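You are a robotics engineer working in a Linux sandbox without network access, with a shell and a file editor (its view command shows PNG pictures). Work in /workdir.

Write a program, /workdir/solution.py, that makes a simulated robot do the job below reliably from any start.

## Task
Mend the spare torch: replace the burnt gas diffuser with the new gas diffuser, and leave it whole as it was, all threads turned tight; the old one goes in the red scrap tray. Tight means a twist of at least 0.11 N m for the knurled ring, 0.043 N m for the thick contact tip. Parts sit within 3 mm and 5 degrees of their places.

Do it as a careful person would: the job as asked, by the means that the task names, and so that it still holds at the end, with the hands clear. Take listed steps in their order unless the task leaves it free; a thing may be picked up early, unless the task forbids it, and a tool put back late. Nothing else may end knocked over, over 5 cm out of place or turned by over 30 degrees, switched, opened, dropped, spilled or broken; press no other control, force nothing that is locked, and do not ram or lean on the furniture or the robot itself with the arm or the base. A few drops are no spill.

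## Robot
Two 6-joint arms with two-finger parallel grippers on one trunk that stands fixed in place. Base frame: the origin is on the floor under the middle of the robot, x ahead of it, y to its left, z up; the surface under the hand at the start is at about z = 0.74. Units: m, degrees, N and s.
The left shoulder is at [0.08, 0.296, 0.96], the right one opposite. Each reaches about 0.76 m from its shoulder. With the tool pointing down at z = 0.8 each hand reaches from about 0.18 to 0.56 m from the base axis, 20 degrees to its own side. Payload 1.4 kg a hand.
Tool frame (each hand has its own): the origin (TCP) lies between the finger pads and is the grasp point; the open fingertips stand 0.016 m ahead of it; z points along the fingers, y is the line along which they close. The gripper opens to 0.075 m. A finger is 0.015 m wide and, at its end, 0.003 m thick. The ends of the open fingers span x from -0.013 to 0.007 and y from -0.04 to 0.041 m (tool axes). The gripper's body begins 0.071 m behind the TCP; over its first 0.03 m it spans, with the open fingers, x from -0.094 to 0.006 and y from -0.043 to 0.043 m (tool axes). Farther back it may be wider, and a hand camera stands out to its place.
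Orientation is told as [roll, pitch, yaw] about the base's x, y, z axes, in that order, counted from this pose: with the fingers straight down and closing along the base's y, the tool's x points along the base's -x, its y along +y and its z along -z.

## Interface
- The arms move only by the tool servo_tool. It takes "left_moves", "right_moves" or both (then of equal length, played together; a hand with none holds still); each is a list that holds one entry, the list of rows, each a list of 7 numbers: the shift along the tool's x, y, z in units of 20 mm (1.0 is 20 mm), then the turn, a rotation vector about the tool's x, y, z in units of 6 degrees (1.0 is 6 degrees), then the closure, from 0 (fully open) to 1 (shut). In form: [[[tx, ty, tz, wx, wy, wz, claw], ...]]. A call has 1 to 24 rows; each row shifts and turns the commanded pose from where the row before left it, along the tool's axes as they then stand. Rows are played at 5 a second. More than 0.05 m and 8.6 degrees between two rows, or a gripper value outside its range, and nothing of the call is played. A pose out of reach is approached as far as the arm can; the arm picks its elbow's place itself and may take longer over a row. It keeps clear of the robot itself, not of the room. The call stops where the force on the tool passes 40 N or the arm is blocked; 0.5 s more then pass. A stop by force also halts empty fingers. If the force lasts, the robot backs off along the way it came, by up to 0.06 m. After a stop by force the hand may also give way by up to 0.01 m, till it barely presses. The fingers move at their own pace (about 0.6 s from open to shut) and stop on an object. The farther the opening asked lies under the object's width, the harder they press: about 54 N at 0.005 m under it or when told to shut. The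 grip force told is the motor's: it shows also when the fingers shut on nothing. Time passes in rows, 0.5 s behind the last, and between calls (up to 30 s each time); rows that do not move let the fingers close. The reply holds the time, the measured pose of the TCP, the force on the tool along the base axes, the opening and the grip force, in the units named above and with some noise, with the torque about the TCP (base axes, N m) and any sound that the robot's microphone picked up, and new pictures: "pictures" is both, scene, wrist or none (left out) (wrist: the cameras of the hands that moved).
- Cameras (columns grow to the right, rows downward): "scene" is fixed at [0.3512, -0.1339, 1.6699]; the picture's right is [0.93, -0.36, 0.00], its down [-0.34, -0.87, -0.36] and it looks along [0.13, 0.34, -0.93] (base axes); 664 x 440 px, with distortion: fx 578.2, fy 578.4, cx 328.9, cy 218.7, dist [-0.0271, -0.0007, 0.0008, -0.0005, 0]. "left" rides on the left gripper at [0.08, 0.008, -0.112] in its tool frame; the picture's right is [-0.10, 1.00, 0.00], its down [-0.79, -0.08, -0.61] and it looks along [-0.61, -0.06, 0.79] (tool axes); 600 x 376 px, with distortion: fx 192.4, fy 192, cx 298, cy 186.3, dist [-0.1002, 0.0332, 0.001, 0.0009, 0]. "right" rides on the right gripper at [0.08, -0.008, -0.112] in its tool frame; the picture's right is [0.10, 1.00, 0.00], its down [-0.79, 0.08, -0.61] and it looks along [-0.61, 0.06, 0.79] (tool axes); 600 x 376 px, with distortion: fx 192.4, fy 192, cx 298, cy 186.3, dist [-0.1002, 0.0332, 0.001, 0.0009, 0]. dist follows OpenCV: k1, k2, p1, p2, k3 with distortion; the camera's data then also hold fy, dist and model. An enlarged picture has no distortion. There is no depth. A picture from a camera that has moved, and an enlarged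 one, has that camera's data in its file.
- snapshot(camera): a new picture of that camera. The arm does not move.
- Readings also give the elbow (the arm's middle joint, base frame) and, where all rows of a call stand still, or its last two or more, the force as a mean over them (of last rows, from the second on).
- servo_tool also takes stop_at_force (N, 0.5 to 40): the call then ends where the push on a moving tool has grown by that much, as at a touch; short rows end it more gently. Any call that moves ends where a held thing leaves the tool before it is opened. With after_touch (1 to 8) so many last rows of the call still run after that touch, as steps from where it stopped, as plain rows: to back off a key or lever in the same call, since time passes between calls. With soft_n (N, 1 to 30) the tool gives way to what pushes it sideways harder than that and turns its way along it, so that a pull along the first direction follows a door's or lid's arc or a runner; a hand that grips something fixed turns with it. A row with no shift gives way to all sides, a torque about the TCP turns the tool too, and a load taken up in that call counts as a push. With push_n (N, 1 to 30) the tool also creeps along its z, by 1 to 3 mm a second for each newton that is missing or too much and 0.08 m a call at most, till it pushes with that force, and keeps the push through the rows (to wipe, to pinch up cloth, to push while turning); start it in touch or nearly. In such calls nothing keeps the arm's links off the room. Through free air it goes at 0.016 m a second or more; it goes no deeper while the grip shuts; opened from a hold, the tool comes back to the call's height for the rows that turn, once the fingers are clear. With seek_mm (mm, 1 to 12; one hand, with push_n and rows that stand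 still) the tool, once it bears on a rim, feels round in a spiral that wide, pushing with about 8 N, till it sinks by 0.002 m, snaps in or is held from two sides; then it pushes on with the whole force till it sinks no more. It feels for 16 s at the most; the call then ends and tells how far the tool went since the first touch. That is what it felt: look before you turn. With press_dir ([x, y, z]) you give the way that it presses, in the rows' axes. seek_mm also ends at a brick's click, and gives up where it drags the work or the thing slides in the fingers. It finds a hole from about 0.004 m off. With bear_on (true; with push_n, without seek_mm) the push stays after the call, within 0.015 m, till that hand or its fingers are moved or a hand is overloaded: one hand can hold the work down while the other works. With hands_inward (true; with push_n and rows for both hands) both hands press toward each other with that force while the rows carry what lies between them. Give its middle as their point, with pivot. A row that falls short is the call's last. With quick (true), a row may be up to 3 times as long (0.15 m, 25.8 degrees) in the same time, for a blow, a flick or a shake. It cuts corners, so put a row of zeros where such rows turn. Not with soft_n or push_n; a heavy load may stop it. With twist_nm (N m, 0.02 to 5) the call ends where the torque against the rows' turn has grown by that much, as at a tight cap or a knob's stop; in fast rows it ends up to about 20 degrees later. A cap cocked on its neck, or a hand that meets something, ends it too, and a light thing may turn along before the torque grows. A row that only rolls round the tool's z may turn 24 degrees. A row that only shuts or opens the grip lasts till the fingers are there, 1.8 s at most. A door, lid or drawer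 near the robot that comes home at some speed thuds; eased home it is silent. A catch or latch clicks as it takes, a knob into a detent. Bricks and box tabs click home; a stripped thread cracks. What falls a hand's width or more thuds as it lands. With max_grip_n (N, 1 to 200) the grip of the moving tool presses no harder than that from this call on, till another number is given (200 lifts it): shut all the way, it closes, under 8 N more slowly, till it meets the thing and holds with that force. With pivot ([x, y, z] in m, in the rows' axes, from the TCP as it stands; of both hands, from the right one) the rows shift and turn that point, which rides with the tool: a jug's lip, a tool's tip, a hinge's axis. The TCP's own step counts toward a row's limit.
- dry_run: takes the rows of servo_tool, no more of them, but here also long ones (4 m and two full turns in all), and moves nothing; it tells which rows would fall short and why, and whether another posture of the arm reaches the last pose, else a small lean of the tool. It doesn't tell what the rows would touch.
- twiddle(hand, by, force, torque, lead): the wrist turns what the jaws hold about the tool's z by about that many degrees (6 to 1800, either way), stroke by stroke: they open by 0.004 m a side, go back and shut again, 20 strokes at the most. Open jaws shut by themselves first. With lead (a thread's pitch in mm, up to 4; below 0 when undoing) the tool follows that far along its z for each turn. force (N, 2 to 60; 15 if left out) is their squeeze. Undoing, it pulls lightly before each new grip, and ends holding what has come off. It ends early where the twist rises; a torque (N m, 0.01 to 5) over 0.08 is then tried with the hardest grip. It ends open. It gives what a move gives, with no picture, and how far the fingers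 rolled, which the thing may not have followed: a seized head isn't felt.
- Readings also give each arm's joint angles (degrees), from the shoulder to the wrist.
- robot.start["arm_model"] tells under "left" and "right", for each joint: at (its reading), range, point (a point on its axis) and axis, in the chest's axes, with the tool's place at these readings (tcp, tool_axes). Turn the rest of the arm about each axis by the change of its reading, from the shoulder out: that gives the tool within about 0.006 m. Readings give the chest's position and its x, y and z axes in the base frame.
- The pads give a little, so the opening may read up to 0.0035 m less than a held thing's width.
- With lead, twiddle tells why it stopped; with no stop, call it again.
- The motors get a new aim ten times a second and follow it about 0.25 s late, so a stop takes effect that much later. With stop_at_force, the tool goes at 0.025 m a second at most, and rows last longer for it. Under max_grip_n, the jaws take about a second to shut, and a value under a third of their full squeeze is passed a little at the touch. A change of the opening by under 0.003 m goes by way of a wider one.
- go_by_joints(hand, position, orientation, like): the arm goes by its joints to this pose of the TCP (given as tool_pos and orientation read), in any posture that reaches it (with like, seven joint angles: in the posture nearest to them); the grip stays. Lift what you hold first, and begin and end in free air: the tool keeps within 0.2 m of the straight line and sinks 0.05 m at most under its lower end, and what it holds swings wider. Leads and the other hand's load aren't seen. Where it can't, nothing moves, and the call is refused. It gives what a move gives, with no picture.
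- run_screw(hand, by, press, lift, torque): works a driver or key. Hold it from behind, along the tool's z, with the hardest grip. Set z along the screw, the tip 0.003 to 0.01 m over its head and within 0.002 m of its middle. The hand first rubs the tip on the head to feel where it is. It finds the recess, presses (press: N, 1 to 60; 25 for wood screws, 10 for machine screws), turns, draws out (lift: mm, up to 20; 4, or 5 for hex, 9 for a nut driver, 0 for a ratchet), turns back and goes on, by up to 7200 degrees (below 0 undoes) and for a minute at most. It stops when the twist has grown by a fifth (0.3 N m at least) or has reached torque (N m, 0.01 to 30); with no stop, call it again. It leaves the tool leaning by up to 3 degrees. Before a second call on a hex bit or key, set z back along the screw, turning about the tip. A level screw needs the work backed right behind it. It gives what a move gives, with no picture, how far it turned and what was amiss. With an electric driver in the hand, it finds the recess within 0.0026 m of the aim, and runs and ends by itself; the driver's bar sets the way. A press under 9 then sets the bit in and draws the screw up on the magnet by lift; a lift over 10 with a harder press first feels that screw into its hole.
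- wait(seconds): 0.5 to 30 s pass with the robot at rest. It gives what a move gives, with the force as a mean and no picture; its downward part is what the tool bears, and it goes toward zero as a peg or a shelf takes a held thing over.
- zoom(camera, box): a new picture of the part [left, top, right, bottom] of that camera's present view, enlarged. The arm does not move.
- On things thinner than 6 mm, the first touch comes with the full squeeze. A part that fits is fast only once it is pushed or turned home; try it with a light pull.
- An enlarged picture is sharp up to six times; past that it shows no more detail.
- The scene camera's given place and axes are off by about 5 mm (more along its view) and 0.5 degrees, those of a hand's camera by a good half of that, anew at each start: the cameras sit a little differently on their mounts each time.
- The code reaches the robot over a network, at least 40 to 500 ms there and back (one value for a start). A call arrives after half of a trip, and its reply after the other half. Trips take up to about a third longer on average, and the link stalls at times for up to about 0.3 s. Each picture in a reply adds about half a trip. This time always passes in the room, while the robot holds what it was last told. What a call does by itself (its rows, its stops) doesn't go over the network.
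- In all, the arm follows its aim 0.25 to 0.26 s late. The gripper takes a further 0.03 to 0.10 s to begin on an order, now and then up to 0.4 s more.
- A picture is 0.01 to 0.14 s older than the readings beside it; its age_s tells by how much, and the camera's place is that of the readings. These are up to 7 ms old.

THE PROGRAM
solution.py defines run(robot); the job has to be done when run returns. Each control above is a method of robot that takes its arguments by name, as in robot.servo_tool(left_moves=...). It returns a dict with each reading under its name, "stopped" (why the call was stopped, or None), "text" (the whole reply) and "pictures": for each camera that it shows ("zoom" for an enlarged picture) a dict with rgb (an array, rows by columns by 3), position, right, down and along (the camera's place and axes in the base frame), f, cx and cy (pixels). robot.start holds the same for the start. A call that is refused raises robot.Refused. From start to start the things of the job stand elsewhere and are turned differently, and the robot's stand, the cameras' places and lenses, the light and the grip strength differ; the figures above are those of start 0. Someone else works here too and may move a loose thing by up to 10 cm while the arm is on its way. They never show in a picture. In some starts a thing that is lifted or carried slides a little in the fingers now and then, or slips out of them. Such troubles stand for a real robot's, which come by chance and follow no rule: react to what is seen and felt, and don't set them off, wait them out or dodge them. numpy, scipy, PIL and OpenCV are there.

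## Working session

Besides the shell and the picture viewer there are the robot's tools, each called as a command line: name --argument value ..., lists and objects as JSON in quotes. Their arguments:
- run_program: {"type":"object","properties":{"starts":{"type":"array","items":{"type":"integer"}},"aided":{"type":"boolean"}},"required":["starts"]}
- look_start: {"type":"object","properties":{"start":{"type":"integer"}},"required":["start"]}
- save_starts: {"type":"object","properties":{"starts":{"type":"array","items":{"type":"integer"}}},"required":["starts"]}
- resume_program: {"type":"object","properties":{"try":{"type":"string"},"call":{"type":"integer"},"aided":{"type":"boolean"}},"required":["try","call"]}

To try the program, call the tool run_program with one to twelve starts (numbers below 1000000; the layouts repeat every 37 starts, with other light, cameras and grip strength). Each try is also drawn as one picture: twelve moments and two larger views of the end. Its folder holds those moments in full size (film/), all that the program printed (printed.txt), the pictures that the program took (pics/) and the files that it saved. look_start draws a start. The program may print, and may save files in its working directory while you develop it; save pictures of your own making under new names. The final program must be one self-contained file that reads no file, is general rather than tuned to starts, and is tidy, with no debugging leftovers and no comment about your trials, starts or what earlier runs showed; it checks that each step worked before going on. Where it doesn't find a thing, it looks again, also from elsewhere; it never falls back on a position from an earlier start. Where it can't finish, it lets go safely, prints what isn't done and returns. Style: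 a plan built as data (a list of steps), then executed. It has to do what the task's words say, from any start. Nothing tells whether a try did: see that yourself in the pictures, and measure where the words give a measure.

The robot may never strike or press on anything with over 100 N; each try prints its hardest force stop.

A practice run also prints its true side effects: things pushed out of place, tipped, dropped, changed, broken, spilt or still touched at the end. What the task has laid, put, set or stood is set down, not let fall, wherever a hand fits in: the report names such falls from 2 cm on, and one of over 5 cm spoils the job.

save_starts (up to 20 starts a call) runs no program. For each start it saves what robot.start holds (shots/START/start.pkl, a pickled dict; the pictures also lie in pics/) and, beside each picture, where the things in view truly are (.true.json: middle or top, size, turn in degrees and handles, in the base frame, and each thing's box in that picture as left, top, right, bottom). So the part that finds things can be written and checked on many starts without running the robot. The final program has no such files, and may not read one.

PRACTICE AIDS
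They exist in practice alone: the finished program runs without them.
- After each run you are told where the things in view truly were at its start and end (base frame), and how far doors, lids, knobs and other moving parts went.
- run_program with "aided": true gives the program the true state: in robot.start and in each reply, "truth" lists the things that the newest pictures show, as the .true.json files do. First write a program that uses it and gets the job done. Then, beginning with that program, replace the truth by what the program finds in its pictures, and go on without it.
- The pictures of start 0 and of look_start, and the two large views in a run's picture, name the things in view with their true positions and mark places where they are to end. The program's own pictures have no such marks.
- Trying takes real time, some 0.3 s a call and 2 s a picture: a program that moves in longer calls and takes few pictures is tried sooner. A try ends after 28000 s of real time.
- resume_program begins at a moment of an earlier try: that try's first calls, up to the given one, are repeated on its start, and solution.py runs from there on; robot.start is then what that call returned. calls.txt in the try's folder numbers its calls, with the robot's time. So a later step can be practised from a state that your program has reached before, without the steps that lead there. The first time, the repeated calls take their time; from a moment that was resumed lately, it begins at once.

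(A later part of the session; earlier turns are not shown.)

```bash
cd /workdir && paste <(cut -d' ' -f4- runs/029_start76/dbg.txt | cut -c1-50) <(cut -d' ' -f4- runs/029_start53/dbg.txt| cut -c1-50)
```

```text
58 [1.1 -0.6 0.6] [1.1 -0.6 0.6]	58 [1.6 -1.4 0.8] [1.6 -1.4 0.8]
54 [1.2 -0.3 0.7] [1.2 -0.3 0.7]	54 [1.9 -1.9 1.5] [1.9 -1.9 1.5]
50 [1.4 -0.8 0.8] [1.4 -0.8 0.8]	50 [1.6 -1.2 1.3] [1.6 -1.2 1.3]
46 [1.5 -0.9 0.8] [1.5 -0.9 0.8]	46 [1.9 -1.6 1.4] [1.9 -1.6 1.4]
42 [1.4 -0.6 0.7] [1.4 -0.6 0.7]	42 [1.7 -1.3 1.3] [1.7 -1.3 1.3]
38 [1.3 -0.5 0.7] [1.3 -0.5 0.7]	38 [1.5 -1. 1.2] [1.5 -1. 1.2]
34 [0.9 0.1 0.5] [0.9 0.1 0.5]	34 [2. -1.9 1.5] [2. -1.9 1.5]
30 [1.4 -0.8 0.9] [1.4 -0.8 0.9]	30 [1.3 -0.2 0.7] [1.3 -0.2 0.7]
26 [1.3 -0.5 0.8] [1.3 -0.5 0.8]	26 [1.8 -1.2 1.2] [1.8 -1.2 1.2]
22 [0.5 1.1 0. ] [0.5 1.1 0. ]	22 [2. -2.3 1.5] [2. -2.3 1.5]
18 [1.8 -1.5 1.4] [1.8 -1.5 1.4]	18 [1.6 -8.3 1.8] [1.6 -8.3 1.8]
22 [-1.1 4.4 -1.5] [-1.1 4.4 -1.5]	22 [-0.4 -4.3 -0.2] [-0.4 -4.3 -0.2]
26 [-3.6 6.1 -4. ] [-3.6 6.1 -4. ]	26 [-2.5 2. -2.1] [-2.5 2. -2.1]
30 [-2.5 1.2 -1.8] [-2.5 1.2 -1.8]	30 [-2.8 1.7 -2. ] [-2.8 1.7 -2. ]
34 [-2.6 1.7 -2. ] [-2.6 1.7 -2. ]	34 [-2.7 1.4 -1.7] [-2.7 1.4 -1.7]
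38 [-2.6 1.6 -1.9] [-2.6 1.6 -1.9]	38 [-2.7 1.4 -1.6] [-2.7 1.4 -1.6]
42 [-2.5 1.5 -1.9] [-2.5 1.5 -1.9]	42 [-2.4 0.9 -1.5] [-2.4 0.9 -1.5]
46 [-2.7 1.7 -1.8] [-2.7 1.7 -1.8]	46 [-2.4 1. -1.6] [-2.4 1. -1.6]
50 [-2.7 1.9 -2. ] [-2.7 1.9 -2. ]	50 [-2.3 0.8 -1.6] [-2.3 0.8 -1.6]
54 [-2.6 1.8 -2. ] [-2.6 1.8 -2. ]	54 [-2.3 1. -1.5] [-2.3 1. -1.5]
58 [-2.4 1.2 -1.7] [-2.4 1.2 -1.7]	58 [-2.4 1.4 -1.8] [-2.4 1.4 -1.8]
62 [-2.5 1.6 -1.9] [-2.5 1.6 -1.9]	62 [-2.4 1.2 -1.6] [-2.4 1.2 -1.6]
58 [-0.6 -0.6 0. ] [-0.6 -0.5 0. ]	58 [-0.3 -0.6 0.6] [-0.3 -0.5 0.6]
54 [1.3 -0.8 0.9] [1.2 -0.6 0.9]	54 [1.6 -1.3 1.2] [1.5 -1. 1.1]
50 [1.3 -0.7 0.9] [1.2 -0.6 0.8]	50 [1.8 -1.5 1.4] [1.7 -1.4 1.4]
46 [1.2 -0.6 0.8] [1.1 -0.5 0.8]	46 [1.5 -0.9 1. ] [1.4 -0.8 1. ]
42 [1.2 -0.4 0.7] [1.1 -0.3 0.7]	42 [1.6 -1.1 1.1] [1.6 -0.9 1.1]
38 [1.2 -0.6 0.9] [1.2 -0.5 0.8]	38 [1.6 -1. 1.1] [1.6 -0.9 1. ]
34 [1.3 -0.7 0.9] [1. 0. 0.6]	34 [1.7 -1. 1.1] [1.6 -0.9 1. ]
30 [1.1 -0.2 0.7] [1. -0.1 0.7]	30 [1.8 -1.3 1.3] [1.7 -1.2 1.3]
26 [0.3 1.4 -0.2] [0.3 1.5 -0.2]	26 [0.8 0.5 0.5] [0.7 0.7 0.4]
22 [-0.5 3.4 -1.2] [-0.6 3.5 -1.2]	22 [1.1 -3.4 0.9] [1. -3.4 0.9]
18 [0.9 0.3 0.6] [0.8 0.4 0.5]	18 [2. -7.9 1.5] [1.9 -7.8 1.4]
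22 [-1.6 5. -2. ] [-1.6 4.9 -2. ]	22 [0.1 -4.4 -0.3] [0.1 -4.4 -0.3]
26 [-2.5 1.2 -1.8] [-2.4 1.1 -1.8]	26 [-3.4 2.8 -2.9] [-3.3 2.7 -2.9]
30 [-2.6 1.6 -1.9] [-2.4 1.2 -1.7]	30 [-3.2 2.4 -2.4] [-3.1 2.3 -2.2]
34 [-3. 2.3 -2.3] [-2.7 1.7 -1.9]	34 [-3. 2.1 -2. ] [-2.9 2. -2. ]
38 [-2.9 2.2 -2.2] [-2.8 2.1 -2.2]	38 [-2.8 1.8 -2. ] [-2.7 1.7 -1.9]
42 [-2.9 2.3 -2.2] [-2.8 2.2 -2.2]	42 [-2.8 1.5 -1.8] [-2.7 1.5 -1.8]
46 [-2.6 1.6 -1.9] [-2.5 1.5 -1.8]	46 [-2.5 1.6 -1.9] [-2.5 1.5 -1.9]
50 [-2.5 1.5 -1.8] [-2.4 1.4 -1.8]	50 [-2.5 1.5 -1.9] [-2.4 1.4 -1.8]
54 [-2.2 1. -1.6] [-2.1 0.9 -1.6]	54 [-2.4 1.3 -1.7] [-2.3 1.2 -1.6]
58 [-2.4 1.5 -1.8] [-2.3 1.4 -1.8]	58 [-2.4 1.3 -1.7] [-2.3 1.2 -1.6]
62 [-2.5 1.5 -1.8] [-2.4 1.4 -1.8]	62 [-2.4 1.4 -1.8] [-2.3 1.3 -1.7]
cpu 0.694	cpu 0.74
```

```bash
cd /workdir && cat src/e_hand.py
```

```text
# ---------------------------------------------------------------- handling parts

SPINNERS = (0, 3, 4, 5)
SWEEP = 100
GAPE = 0.018

# Points of the hand in the tool frame; on a finger, y counts from its pad.
FINGER_HULL = MM * np.array([(5, 3, 16), (6, 6, 0), (6, 12, -24), (6, 20, -50),
                             (-5, 3, 16), (-19, 4, 0), (-32, 6, -12), (-45, 8, -24), (-58, 11, -37), (-70, 14, -50)])
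BODY_HULL = MM * np.array([*itertools.product((-94, -60, -27, 6), (-43, -15, 15, 43), [-71]),
                           *itertools.product((55, 80, 105), (-30, 0, 30), [-88]),
                           *itertools.product((-94, 6), (-43, 0, 43), (-120, -170, -220))])
LINE_OF_SIGHT = MM * np.linspace((20, 0, -16), (60, 0, -80), 5)


def distances(points, blocks):
    """How far the nearest of some blocks is from each point."""
    away = [np.full(points.shape[:-1], 1.0)]
    for block in blocks:
        x, y, z = np.moveaxis(carry(inverse(pose([block.x, block.y, block.top], block.yaw)), points), -1, 0)
        away.append(np.max([abs(x) - block.half_x, abs(y) - block.half_y, z], axis=0))
    return np.min(away, axis=0)


def leaning(lean, hold=0.0):
    """The grip of a hand that leans toward its camera's side, with the fingertips so high above a part's foot."""
    return inverse(pose(hold * UP, 0, -lean))


class Hand(Arm):
    """An arm that handles round parts.

    `grip` is the pose in the hand of the part held or aimed at, `turn` the hand's yaw from its heading,
    `favoured` the turn that it tries first, `turns_out` how far it has turned the threaded parts from their seats."""

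    def __init__(self, robot, side):
        super().__init__(robot, side)
        self.part, self.grip, self.turn, self.favoured = None, np.eye(4), 0.0, 0.0
        self.turns_out = {RING: 0.0, TIP: 0.0}
        self.parked = False

    # -- choosing poses

    @property
    def foot(self):
        return (self.hand @ self.grip)[:3, 3]

    def on_stem(self, height):
        return np.r_[self.plate[:2], height]

    def on_torch(self, part):
        return self.on_stem(part.seat + PITCH * np.clip(self.turns_out.get(part, 0), 0, part.turns))

    def drawn_in(self, place, reach):
        """A place, drawn toward the shoulder until it is within some reach."""
        outward = (place - self.shoulder) * [1, 1, 0]
        return place - unit(outward) * max(np.linalg.norm(outward) - reach, 0)

    def reaches(self, goal):
        joints, miss = self.solve(goal, self.chain.home)
        return 42 < joints[ELBOW] < 150 and joints[WRIST] < 80 and miss < 4

    def eased(self, goal, grip=np.eye(4)):
        """The hand's pose that has what it grips at a goal, leaning outward as far as the arm needs."""
        axis = pose([0, 0, 0], self.heading(goal[:3, 3]))[:3, 1]
        for lean in range(0, 46):
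            at = nudged(goal, np.r_[0, 0, 0, -lean * axis]) @ inverse(grip)
            if self.reaches(at):
                return at
        raise Trouble("a place is out of the %s arm's reach" % self.name)

    def holding(self, place):
        """The hand's pose that has the part upright with its foot at a place."""
        return self.eased(pose(place, self.heading(place) + self.turn), self.grip)

    def best_turn(self, part, grip, place, blocks, turns=range(-90, 91, 10)):
        """The turn that leaves the hand and its camera's sight most room at a place, after how good it is."""
        finger = FINGER_HULL + [0, (part.width + GAPE) / 2, 0]
        hull = np.vstack([BODY_HULL, LINE_OF_SIGHT, *(finger * [1, side, 1] for side in (-1, 0, 1))])
        blocks = [b for b in blocks if b.top > place[2] + 0.003 and distances(place * [1, 1, 0], [b]) > 0]
        choices = []
        for turn in turns:
            goal = pose(place, self.heading(place) + turn) @ inverse(grip)
            room = distances(carry(goal @ inverse(HAND), hull), blocks).min()
            choices.append((min(room / MM, 12) - abs(turn - self.favoured) / 20, turn, goal))
        for merit, turn, goal in sorted(choices, key=lambda choice: -choice[0]):
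            if all(self.reaches(shifted(goal, by * UP)) for by in (0.01, -0.01)):
                return merit, turn
        return -np.inf, 0

    def best_grip(self, part, places, blocks):
        """The grip that has reach and room at all places with the least lean, after how good it is."""
        choices = []
        for lean in (0, 2, 4, 6, 8, 11, 14, 18, 22, 26, 30)[4 * (part is NOZZLE):]:
            grip = leaning(lean, part.hold)
            choices.append((min(self.best_turn(part, grip, place, blocks)[0] for place in places) - lean / 6, grip))
        return best(choices)

    def best_straddle(self, part, middle, blocks):
        """How best to grip across a lying part: merit, grip, turn and whether its top is on the camera's side."""
        place, choices = floor_under(middle[:3, 3]), []
        for lean, way in itertools.product((0, 12, 24, -15, -30, -45), (1, -1)):
            x, y = -way * middle[:2, 2]
            turn = (np.degrees(np.arctan2(y, x)) - self.heading(place) + 180) % 360 - 180
            merit = self.best_turn(part, leaning(lean), place, blocks, [turn] * int(abs(turn) < SWEEP))[0]
            choices.append((merit - abs(lean) / 10 + 3 * way, leaning(lean), turn, way > 0))
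        return best(choices)

    # -- going about

    def fold(self, heading):
        shoulder = carry(self.chain.chest, self.chain.points[0])
        self.jump(pose([*shoulder[:2], 1.0], heading) @ pose([0.18, 0, 0]) @ np.diag([-1.0, 1, -1, 1]))

    def raised(self, at, height):
        """A pose of the hand, lifted until the fingertips or what they hold are above a height."""
        lowest = self.grip if self.part else np.eye(4)
        return self.eased(shifted(at @ lowest, UP * max(height - (at @ lowest)[2, 3], 0)), lowest)

    def rise(self, height):
        goal = self.raised(self.hand, height)
        if goal[2, 3] > self.hand[2, 3] + 0.003:
            self.move(goal, stride=0.012)

    def park(self):
        """Draws the arm in, and only then swings it to its side, out of the fixed camera's way."""
        if not self.parked:
            if self.hand[2, 3] < 0.17:
                self.rise(0.17)
            self.fold(0)
            self.fold({"left": 60, "right": -80}[self.name])
            self.parked = True

    def travel(self, goal, height):
        """Goes up, across and down to a pose, with fingers and part above a height on the way."""
        if self.parked:
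            self.fold(0)
            self.parked = False
        self.rise(height)
        self.reset_aim()
        self.move(self.raised(goal, height), self.eased(goal))

    def calibrate(self):
        """Learns from pictures where the camera sits on the hand and how the arm's readings err."""
        side = np.sign(self.shoulder[1])
        for x, y in ((-0.06, 0.17 * side), (-0.01, 0.24 * side), (-0.01, 0.13 * side), (-0.06, -0.13 * side)):
            try:
                self.travel(pose([x, y, 0.14], 0, 5), 0.17)
                self.find_mount()
                break
            except Trouble as trouble:
                print("Looking again, since %s." % trouble)
        else:
            raise Trouble("the %s camera's place on the hand is not known" % self.name)
        self.note("mount", gap(self.told_mount, self.mount) * [1e3, 1e3, 1e3, 1, 1, 1])  # dev
        view = self.locate()
        self.balance(view, wood_hue(view))
        place = self.drawn_in(np.array([-0.04, 0.04 * side, 0.16]), 0.45)
        for turn in (50, -50):
            self.travel(pose(place, self.heading(place) + turn, -8), 0.16)
            self.locate()
        self.note("errors", self.errors)  # dev
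        self.calibrated = True

    def approach(self, place, within=(1.3, 1.3, 1.5), slant=(0, 0)):
        """Brings the part's foot to a place, within about so many mm, as confirmed by the camera."""
        for leeway in (1.0, 1.15, 1.4, 1.7, 2.0, 2.5):
            self.locate()
            if self.settle(self.holding(place), np.multiply(within, leeway), 1.5 * leeway, self.grip[:3, 3], slant, 0):
                self.tell("approached", leeway, place * 1e3)  # dev
                return
            self.settle(self.holding(place), np.multiply(within, 0.85 * leeway), 1.2 * leeway, self.grip[:3, 3], slant)
        raise Trouble("the %s hand does not come to rest in its place" % self.name)

    def slide(self, place, stride=0.004):
        """Moves the part's foot to a place, in touch with whatever guides or stops it."""
        self.move(self.holding(place), stride=stride, free=False)
        self.tell("slid", place * 1e3)  # dev

    def heave(self, by):
        """Lifts or lowers the hand by the shoulder alone, along a known arc; returns how far it went."""
        before = self.hand[2, 3]
        end = self.joints + np.eye(6)[SHOULDER] * by / self.levers(self.joints)[2, SHOULDER]
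        self.follow(np.linspace(self.joints, end, 7)[1:], free=False, hold=3)
        self.tell("heaved", by * 1e3, (self.hand[2, 3] - before) * 1e3)  # dev
        return self.hand[2, 3] - before

    # -- gripping

    def pinch(self, part):
        self.rest()
        self.shut(part.force)
        self.part = part
        self.feel()

    def note_grip(self, place):
        """Takes what the hand holds to be upright, with its foot at a place."""
        self.grip = inverse(self.hand) @ pose(place, angles(self.hand)[0])

    def grasp(self, part, place):
        """Shuts the fingers on a part that stands at a place."""
        self.pinch(part)
        self.locate()
        self.note_grip(place)
        self.tell("grasped")  # dev

    @property
    def holds(self):
        return self.part is not None and self.claw == 1 and -3.5 * MM < self.opening - self.part.width < 1.5 * MM

    def feel(self):
        if not self.holds:
            raise Trouble("the %s is not in the fingers" % self.part.name)

    def inspect(self):
        """Looks how the part sits in the fingers: as it did, unless a slide fits the picture much better."""
        self.feel()
        part, before = self.part, self.grip
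        travel = max(before[2, 3] + part.height, 0)
        middle = carry(self.hand @ before, UP * (part.height - travel) / 2)
        view = self.closeup(middle, (part.height + travel) / 2 + 0.008)
        view.pose = inverse(HAND) @ self.mount
        guess = pose(before[:3, 3] * [1, 0, 1], 0, angles(before)[1])
        aside, tilts = span(0.0051, 0.0005), span(9, 3)
        firm_share, firm = fit_solid(view, part.profile, guess, [0.003, 0.0005, 0.0001, 1, 4, 0.01],
                                     twists(aside, pitch=tilts))
        slides = twists(aside, z=np.arange(0.003, -travel, -0.001), pitch=tilts)
        slides[:, :3] = slides[:, :3] @ guess[:3, :3].T
        slid_share, slid = fit_solid(view, part.profile, guess, [0.01, 0.0005, 0.02, 1, 4, 0.01], slides)
        self.note("inspect", part.name, show(self.grip), show(firm), firm_share, show(slid), slid_share)  # dev
        self.grip = slid if slid_share > firm_share + 0.06 else firm
        if before[2, 3] - self.grip[2, 3] > max(0.004, part.height / 8):
            raise Trouble("the %s has slid in the fingers" % part.name)

    def release(self):
        self.rest()
        self.open(self.part.width + GAPE)
        self.part = None

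    # -- fitting

    def wiggle(self):
        """Rocks the soft wrist, so that a part that bears on a chamfer slides off it."""
        turns = np.radians(np.arange(0, 900, 45))
        sway = np.outer(3.0 * np.sin(turns), np.eye(6)[3]) + np.outer(2.0 * np.cos(turns), np.eye(6)[4])
        self.play([*(self.aim + sway), *[self.aim] * 2])
        self.tell("wiggled")  # dev

    def enter(self, mouth, play):
        """Leads the part's foot down past a mouth that leaves it some play; if it catches, also a little aside."""
        lever = self.levers(self.solve(self.holding(mouth))[0])[:3, SHOULDER]
        way = lever / lever[2]
        if self.foot[2] > mouth[2] + 0.01:
            self.slide(mouth + 0.006 * UP, stride=0.006)
        for aside in MM * np.array([0, 0, -1.2, 1.2, -2.3, 2.3]):
            self.approach(mouth + 0.004 * way + aside * self.holding(mouth)[:3, 0], (play / MM, play / MM, 2), way[:2])
            self.heave(mouth[2] - 0.007 - self.foot[2])
            if self.foot[2] > mouth[2] - 0.0025:
                self.wiggle()
            self.locate()
            if self.foot[2] < mouth[2] - 0.0025:
                return
            self.slide(mouth + 0.006 * UP)
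            self.inspect()
        raise Trouble("the %s does not go into its place" % self.part.name)

    def set_down(self, place):
        """Lowers the part toward a place and on, until something bears it and it stays behind its aim.

        Above the place, only more than a sticking shoulder's lag counts."""
        if self.foot[2] > place[2] + 0.005:
            self.slide(place + 0.002 * UP)
        degree = abs(self.levers(self.joints)[2, SHOULDER])
        for depth in self.foot[2] - 0.75 * degree * np.arange(1, 14):
            before = self.foot[2]
            self.slide(np.r_[place[:2], depth])
            lag = 0.5 if self.foot[2] < place[2] + 0.0025 else 2.0
            if self.foot[2] > max(depth + lag * degree, before - 0.002):
                return
        raise Trouble("the hand meets nothing on its way down")

    def lay_down(self):
        """Lowers the part right where it is, without turning the hand."""
        self.note_grip(self.foot)
        self.turn = angles(self.hand)[0] - self.heading(self.foot)
        self.set_down(floor_under(self.foot) + 0.03 * UP)

    # -- threads

    def spin(self, turn, swing=16.0, hold=2, extra=0.0):
        """Spins the hand about the stem to a turn, while shoulder and elbow stand still."""
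        path = [self.joints]
        middle = self.on_stem(self.hand[2, 3])
        offset = frame(origin=self.grip[:3, 3] * [1, 1, 0])
        for between in np.linspace(self.turn, turn, int(abs(turn - self.turn) / swing) + 2)[1:]:
            goal = pose(middle, self.heading(middle) + between) @ inverse(offset)
            path.append(self.solve(goal, path[-1], SPINNERS)[0])
        self.follow(path[1:], free=self.part is None, hold=hold, extra=extra)
        self.turn = turn
        self.tell("spun", turn, self.aim[ROLL] - self.joints[ROLL])  # dev

    def screw(self, turn, swing, hold=2, extra=0.0):
        """Spins a threaded part with the hand, and counts its turns."""
        self.turns_out[self.part] += (turn - self.turn) / 360
        self.spin(turn, swing, hold, extra)

    def regrip(self, turn):
        """Lets a threaded part go, spins back to a turn and grips the part again."""
        part = self.part
        self.release()
        self.grip = pose(-part.hold * UP)
        self.spin(turn)
        self.approach(self.on_torch(part), (2.0, 2.0, 1.5))
        self.shut(part.force)
        self.part = part
        self.feel()

    def comes_off(self):
        """Pulls lightly at the part, and tells whether it came up."""
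        risen = 0.0
        for pull in (0.008, 0.011, 0.014):
            risen += self.heave(pull)
            if risen > 0.003 or np.linalg.norm(self.reply[self.name + "_contact_force"]) > 4:
                break
        self.feel()
        return risen > 0.003

    def unscrew(self):
        part = self.part
        for _ in range(14):
            self.screw(SWEEP, swing=16)
            self.note_grip(self.on_torch(part))
            if self.turns_out[part] > part.turns - 0.5 and self.comes_off():
                return
            self.regrip(-SWEEP)
        raise Trouble("the %s does not come off its thread" % part.name)

    def start_thread(self):
        """Turns the part into its thread under a light push from the shoulder."""
        part = self.part
        for _ in range(3):
            self.turns_out[part] = part.turns
            self.screw(-SWEEP, swing=10, extra=np.eye(6)[SHOULDER] * (DRAG[SHOULDER] + 0.6))
            if not self.comes_off():
                return
            self.spin(SWEEP)
            self.enter(self.on_stem(STEM_TOP), part.ledges[-1, 1])
            self.set_down(self.on_stem(part.seat + PITCH * part.turns))
        raise Trouble("the %s does not take its thread" % part.name)

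    def tighten(self):
        """Screws the part in, in short steps, until the wrist feels its twist on top of the running torque.

        Returns whether that came at the thread's end, as it should."""
        part, stance, torques = self.part, self.joints, [0.055] * 12
        while self.turns_out[part] > -2:
            if self.turn <= -SWEEP:
                self.regrip(SWEEP)
                stance = self.joints
            early = self.turns_out[part] > 0.5
            rising = np.mean(torques[-2:]) - np.median(torques) > 0.03 or max(torques[-8:]) - np.median(torques) > 0.09
            creep = (self.joints - stance) * np.isin(range(6), (SHOULDER, ELBOW))
            self.screw(max(self.turn - (4 if rising else 25 if early else 10), -SWEEP - 4), 9, hold=0, extra=-creep)
            torques.append(self.reply[self.name + "_ft_torque"][2])
            if np.mean(torques[-2:]) - np.median(torques) >= max(part.twist, 0.16 * early):
                self.note("tight", self.turns_out[part], np.median(torques), torques[-8:])  # dev
                return self.turns_out[part] < 0.8
        return False

    def press_home(self):
        """Presses the part down, harder each time. Returns whether it was heard to snap in."""
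        for depth in np.arange(0.004, 0.06, 0.007):
            self.slide(self.on_stem(self.part.seat - depth), stride=0.006)
            if "snap" in self.reply["text"]:
                return True
        if self.comes_off():
            raise Trouble("the %s does not snap in" % self.part.name)
        return False
```

```bash
cd /workdir && cat src/f_job.py
```

```text
# ---------------------------------------------------------------- the job

BOARD_BLOCKS = [Block(0.068, 0, 0.12, 0.31, 0), Block(0.01, 0, 0.055, 0.07, PLATE_TOP)]
NECK = Block(0.085, 0, 0.07, 0.03, 0.055)
HOLDER = Block(*HOLE[:2], 0.018, 0.018, HOLE[2])
PEGS = [Block(-0.015, 0.204, 0.005, 0.005, 0.02), Block(-0.016, -0.123, 0.005, 0.005, 0.02)]
POSTER = Block(0.37, 0, 0.1, 0.25, 0.3)
RESTS = {NOZZLE: (-0.11, 0.26), RING: (-0.10, 0.08)}
LOOKOUTS = np.array([(-0.02, 0.17, 0.17), (-0.2, 0.1, 0.17), (-0.2, 0.38, 0.17), (-0.02, -0.17, 0.17),
                     (-0.2, -0.2, 0.17)])
ATTEMPT_TURNS = (0, 0, 40, -40, 70, -70)


class Job:
    """The state of the work: each part is on the torch, loose on the bench or in a hand."""

    def __init__(self, robot):
        self.robot, self.mishaps = robot, (Trouble, robot.Refused, ValueError, cv2.error)
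        self.hands = [Hand(robot, "left"), Hand(robot, "right")]
        self.overview = self.tray = self.fallen = None
        self.mounted, self.loose, self.scrapped = {NOZZLE, TIP, RING, BURNT}, {}, False

    @property
    def main(self):
        """The hand that works at the torch."""
        return self.hands[0]

    @property
    def stem(self):
        return Block(0, 0, 0.015, 0.015, max([STEM_TOP] + [part.seat + part.height for part in self.mounted]))

    @property
    def things(self):
        """What stands on the board and the table, as blocks."""
        parts = [Block(x, y, part.radius, part.radius, z + part.height) for part, (x, y, z) in self.loose.items()]
        return [self.stem, NECK, HOLDER, *PEGS, POSTER, self.tray, *parts]

    @property
    def blocks(self):
        return BOARD_BLOCKS + self.things

    @property
    def cruise(self):
        """A height above everything on the bench."""
        return self.stem.top + 0.018

    def place_of(self, part):
        return self.main.on_torch(part) if part in self.mounted else self.loose[part]

    def free_place(self, near):
        """A place on the table with room around it."""
        grid = level_grid((-0.2, -0.09, -0.3, 0.3), TABLE, 0.01)
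        grid = grid[distances(grid, self.things) > 0.06]
        return grid[np.linalg.norm(grid[:, :2] - near[:2], axis=1).argmin()]

    def before(self, hands):
        """A free place in easy reach of some hands."""
        return self.free_place(np.mean([hand.shoulder for hand in hands], 0) + [0.3, 0, 0])

    def rest_of(self, part):
        if part in RESTS:
            return self.free_place(np.multiply(RESTS[part], [1, np.sign(self.main.shoulder[1])]))
        return HOLE if part is TIP else self.before(self.hands)

    # -- looking

    def views(self, near):
        """Pictures of the bench: by the fixed camera, then by the hands' cameras from ever farther places."""
        self.stand_clear()
        if self.overview is None:
            self.overview = Overview(self.robot)
            for hand in self.hands:
                hand.base = inverse(self.overview.bench)
            self.hands.sort(key=lambda hand: np.linalg.norm(hand.shoulder))
        view = self.overview.whole_view()
        plate = self.overview.find_plate(view)
        for hand in self.hands:
            hand.expect(plate)
        yield self.overview, view
        for place in sorted(LOOKOUTS, key=lambda place: np.linalg.norm(place - near)):
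            hand = min(self.hands, key=lambda hand: np.linalg.norm(hand.shoulder - place))
            hand.grip, hand.turn = leaning(-25), 0.0
            yield hand, self.go(hand, hand.drawn_in(place, 0.36))

    def finds(self, part, camera, view):
        """Looks closely where a part was last and wherever a view suggests it, and notes its place."""
        last = [self.loose[part]] if part in self.loose else []
        seat = self.main.on_torch(part)
        if last and np.hypot(*(last[0] - seat)[:2]) < 0.03 and camera.sees_on_stem(part, seat):
            del self.loose[part]
            self.mounted.add(part)
            return True
        earlier = self.overview.first_view if last and camera is self.overview else None
        standing, lying = (likely_places(view, part, TABLE_AREA if last else WORK_AREA, heights, earlier)
                           for heights in ((0.2 * part.height, 0.8 * part.height), (part.radius, part.radius)))
        for place in last + standing[:1] + lying[:3] + standing[1:]:
            middle = camera.make_out(part, place)
            if middle is not None and distances(middle[:3, 3], [self.stem, NECK]) > 0:
                self.loose[part], self.fallen = floor_under(middle[:3, 3]), middle if middle[2, 2] < 0.9 else None
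                return True
        return False

    # -- taking and putting

    def go(self, hand, place):
        """Takes the foot of what a hand holds or aims at to a place, with the other hand out of the way."""
        for other in self.hands:
            if other is not hand:
                other.park()
        if not hand.calibrated:
            hand.calibrate()
        hand.travel(hand.holding(place), self.cruise)
        return hand.locate()

    def take(self, hand, part, grip, turn):
        """Grips a part where it stands."""
        hand.grip, hand.turn = grip, turn
        place = self.place_of(part)
        clear = UP * (max(place[2] + part.height, STEM_TOP * (part in self.mounted)) + 0.012 - part.hold)
        self.go(hand, place * [1, 1, 0] + clear)
        hand.open(part.width + GAPE)
        place = self.place_of(part) if part in self.mounted else hand.spot(part, place, 0.008)
        if place is None or (part in self.mounted and not hand.sees_on_stem(part, place)):
            raise Trouble("the %s is not where it was" % part.name)
        hand.settle(hand.holding(place * [1, 1, 0] + clear), (2.5, 2.5, 4), 2)
        hand.move(hand.holding(place + 0.002 * UP), stride=0.008)
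        hand.approach(place)
        hand.grasp(part, place)

    def lift(self, hand):
        """Draws what the hand grips straight up, until it is free."""
        part = hand.part
        self.mounted.discard(part)
        place = self.loose.pop(part, None)
        hand.slide(hand.on_stem(self.cruise) if place is None else place + 0.018 * UP)
        hand.locate()
        hand.inspect()

    def fetch(self, part, goal, hands):
        """Has one of some hands hold a part free, with a grip that will serve at a goal."""
        for hand in hands:
            if hand.part is part:
                return hand
        for hand in [self.main] if part in self.mounted else hands:
            places = [self.place_of(part), goal] + [hand.on_stem(STEM_TOP)] * (part in self.mounted)
            merit, grip = hand.best_grip(part, places, self.blocks)
            hand.note("fetch", hand.name, part.name, merit, angles(grip))  # dev
            if merit > -2:
                self.take(hand, part, grip, hand.best_turn(part, grip, places[0], self.blocks)[1])
                self.lift(hand)
                return hand
        between = self.before(self.hands)
        if np.linalg.norm(goal - between) < 0.05 or np.linalg.norm(self.place_of(part) - between) < 0.05:
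            raise Trouble("no hand can get at the %s" % part.name)
        self.put(part, between)
        return self.fetch(part, goal, hands)

    def carry(self, part, goal, hands):
        """Brings a part over a goal. Returns the hand, and what it sees from there."""
        hand = self.fetch(part, goal, hands)
        hand.turn = hand.best_turn(part, hand.grip, goal, self.blocks)[1]
        view = self.go(hand, goal + 0.016 * UP)
        hand.inspect()
        return hand, view

    def leave(self, hand):
        """Lets the part go and lifts the hand off it."""
        hand.feel()
        part, place = hand.part, hand.foot
        hand.release()
        if part not in self.mounted:
            self.loose[part] = floor_under(place)
        hand.move(hand.holding(place + UP * (part.height - part.hold + 0.008)), stride=0.008)
        hand.locate()

    def put(self, part, place):
        hand, _ = self.carry(part, place, self.hands)
        if place is HOLE:
            hand.enter(HOLE, 0.001)
        hand.set_down(floor_under(place))
        self.leave(hand)
        seen = hand.spot(part, self.loose[part], 0.008)
        if seen is None:
            raise Trouble("the %s does not stand where it was put" % part.name)
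        self.loose[part] = seen

    def put_in_tray(self, part):
        for _ in range(3):
            aimed = np.array([self.tray.x, self.tray.y, self.tray.top])
            hand, view = self.carry(part, aimed, self.hands)
            tray = find_tray(view)
            hand.note("tray", tray and np.array(tray) * [1e3, 1e3, 1e3, 1e3, 1e3, 1])  # dev
            if tray is None:
                break
            self.tray = tray
            if np.hypot(*(aimed[:2] - tray[:2])) < 0.018:
                hand.set_down(floor_under(aimed) + 0.003 * UP)
                self.leave(hand)
                return
        raise Trouble("the tray is not where it was")

    # -- after trouble

    def let_go(self):
        """Empties the hands after some trouble: what they carry is set down."""
        for hand in self.hands:
            part = hand.part
            if part is None:
                continue
            hand.reset_aim()
            if hand.holds and part not in self.mounted:
                try:
                    self.set_aside(part)
                except Trouble:
                    if hand.holds:
                        hand.lay_down()
            if hand.part:
                if part not in self.mounted:
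                    self.loose[part] = floor_under(hand.foot)
                hand.release()

    def pick_up(self, part):
        """Grips the fallen part across its middle. Returns the hand, and whether the top is on its camera's side."""
        middle = self.fallen
        hand = max(self.hands, key=lambda hand: hand.best_straddle(part, middle, self.blocks)[0] + 4 * hand.calibrated)
        for sure in (False, True):
            merit, hand.grip, hand.turn, handy = hand.best_straddle(part, middle, self.blocks)
            hand.note("straddle", hand.name, merit, angles(hand.grip), hand.turn, handy)  # dev
            if merit < -15 or middle[2, 2] > 0.9:
                break
            above = middle[:3, 3] + UP * (part.radius + 0.02)
            self.go(hand, above)
            hand.open(part.width + GAPE)
            if sure:
                hand.settle(hand.holding(above), (2.5, 2.5, 4), 2)
                hand.set_down(floor_under(above) + 0.002 * UP)
                hand.pinch(part)
                del self.loose[part]
                return hand, handy
            middle = hand.make_out(part, floor_under(above))
            if middle is None:
                break
        raise Trouble("the fallen %s is not to be had" % part.name)

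    def stand_up(self, part):
        """Lays the fallen part on a free place, grips it again with the hand leaning far toward its top,
        and tips it onto its foot. One that lies the wrong way round for this is only turned about."""
        hand, handy = self.pick_up(part)
        place = self.before([hand])
        hand.turn = hand.best_turn(part, leaning(30), place, self.blocks)[1] if handy else SWEEP - 5
        self.go(hand, place + 0.016 * UP)
        hand.set_down(place + 0.002 * UP)
        if handy:
            place = floor_under(hand.foot)
            hand.release()
            self.loose[part], hand.grip = place, leaning(30)
            lying = pose(place, angles(hand.hand)[0]) @ pose([part.height / 2, 0, part.radius], 0, -90)
            beside = place + 0.007 * (part is TIP) * lying[:3, 2]
            hand.move(shifted(hand.hand, 0.007 * UP), hand.holding(beside + 0.008 * UP), swing=4)
            hand.set_down(beside + 0.003 * UP)
            hand.pinch(part)
            del self.loose[part]
            hand.grip = inverse(hand.hand) @ lying @ pose([0, 0, 0], 0, 18 * (part.height < 3 * part.radius))
            hand.tell("regripped", show(hand.grip))  # dev
            if part is TIP:
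                return self.put(part, HOLE)
            hand.turn = hand.best_turn(part, hand.grip, place, self.blocks)[1]
            self.go(hand, place + 0.016 * UP)
            hand.set_down(place + 0.002 * UP)
        return self.leave(hand)

    def recover(self, part):
        """Looks around, and stands the part up again if it has fallen over."""
        for _ in range(4):
            self.survey(part)
            if self.fallen is None:
                return
            self.stand_up(part)
        raise Trouble("the %s does not stand" % part.name)

    # -- the steps

    def survey(self, part):
        tray, found, self.scrapped, self.fallen = None, part in self.mounted, False, None
        for camera, view in self.views(self.loose.get(part, HOLE)):
            seen = find_tray(view)
            if seen and BURNT in self.loose and holds_scrap(view, seen):
                self.scrapped = True
            tray = tray or seen
            found = found or (part is BURNT and self.scrapped) or self.finds(part, camera, view)
            if tray and found:
                self.main.note("tray", np.array(tray) * [1e3, 1e3, 1e3, 1e3, 1e3, 1], self.scrapped)  # dev
                self.tray = tray
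                return
        raise Trouble("the %s is nowhere to be seen" % ("red tray" if found else part.name))

    def set_aside(self, part):
        if part not in self.loose:
            self.put(part, self.rest_of(part))

    def unscrew(self, part):
        if part in self.mounted:
            if self.main.part is not part:
                self.take(self.main, part, pose(-part.hold * UP), -SWEEP)
            self.main.unscrew()
            self.lift(self.main)

    def scrap(self, part):
        if not self.scrapped:
            self.put_in_tray(part)
        self.survey(part)
        if not self.scrapped:
            raise Trouble("the %s is not in the tray" % part.name)

    def fit(self, part):
        hand = self.fetch(part, self.main.on_stem(STEM_TOP), [self.main])
        hand.turn = 0
        self.go(hand, hand.on_stem(self.cruise))
        if not hand.sees_plate:
            raise Trouble("the torch is not where it was")
        hand.inspect()
        for height, play in part.ledges:
            hand.enter(hand.on_stem(height), play)
        snapped = part is NOZZLE and hand.press_home()
        if part is not NOZZLE:
            hand.set_down(hand.on_stem(part.seat + PITCH * part.turns))
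        if part.turns:
            hand.start_thread()
        hand.feel()
        self.mounted.add(part)
        if not part.turns:
            self.leave(hand)
            seen = hand.spot(part, self.place_of(part), 0.0008, 0.004)
            if seen is None or not (snapped or abs(seen[2] - part.seat) < 0.0028):
                raise Trouble("the %s does not sit on its seat" % part.name)

    def tighten(self, part):
        if part not in self.mounted:
            self.fit(part)
        if self.main.part is not part:
            self.take(self.main, part, pose(-part.hold * UP), SWEEP)
        if not self.main.tighten():
            self.unscrew(part)
            raise Trouble("the %s does not run true on its thread" % part.name)
        self.leave(self.main)

    def stand_clear(self, _=None):
        for hand in self.hands:
            hand.park()

    def calm_down(self):
        """Empties the hands and takes them away, as far as that can be done."""
        for action in (self.let_go, self.let_go, self.stand_clear, self.stand_clear):
            try:
                action()
            except self.mishaps as trouble:
                note("TROUBLE", traceback.format_exc()[-400:])  # dev
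                print("Could not take the hands clear yet: %s." % trouble)

    def does(self, step):
        """Does a step; after any trouble it empties the hands, looks around and begins anew from another side."""
        for attempt, turn in enumerate(ATTEMPT_TURNS):
            for hand in self.hands:
                hand.favoured = turn
            try:
                if attempt:
                    self.recover(step.part)
                step.action(self, step.part)
                return True
            except self.mishaps as trouble:
                note("TROUBLE", traceback.format_exc()[-400:])  # dev
                print("Could not %s yet: %s." % (step.words, trouble))
                self.calm_down()
        return False


Step = namedtuple("Step", "words action part")

PLAN = [
    Step("find the torch, the tray and the new diffuser", Job.survey, NEW),
    Step("pull the nozzle off", Job.set_aside, NOZZLE),
    Step("unscrew the contact tip", Job.unscrew, TIP),
    Step("stand the contact tip in its holder", Job.set_aside, TIP),
    Step("unscrew the knurled ring", Job.unscrew, RING),
    Step("set the knurled ring aside", Job.set_aside, RING),
    Step("put the burnt diffuser in the scrap tray", Job.scrap, BURNT),
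    Step("slide the new diffuser on", Job.fit, NEW),
    Step("start the knurled ring on its thread", Job.fit, RING),
    Step("tighten the knurled ring", Job.tighten, RING),
    Step("start the contact tip in its thread", Job.fit, TIP),
    Step("tighten the contact tip", Job.tighten, TIP),
    Step("press the nozzle on", Job.fit, NOZZLE),
    Step("see that the burnt diffuser is still in the tray", Job.scrap, BURNT),
    Step("take the hands clear", Job.stand_clear, NOZZLE),
]


def run(robot):
    job = Job(robot)
    job, first = restore(BLOB) if "BLOB" in globals() else (job, 0)  # dev
    for number, step in enumerate(PLAN):
        if number < first: continue  # dev
        checkpoint("s%d" % number, (job, number))  # dev
        note("STEP", number, step.words)  # dev
        if "HOOK" in globals(): HOOK(job, number)  # dev
        if not job.does(step):
            print("Not done: %s." % "; ".join(step.words for step in PLAN[number:]))
            return
    print("The torch is mended.")
```

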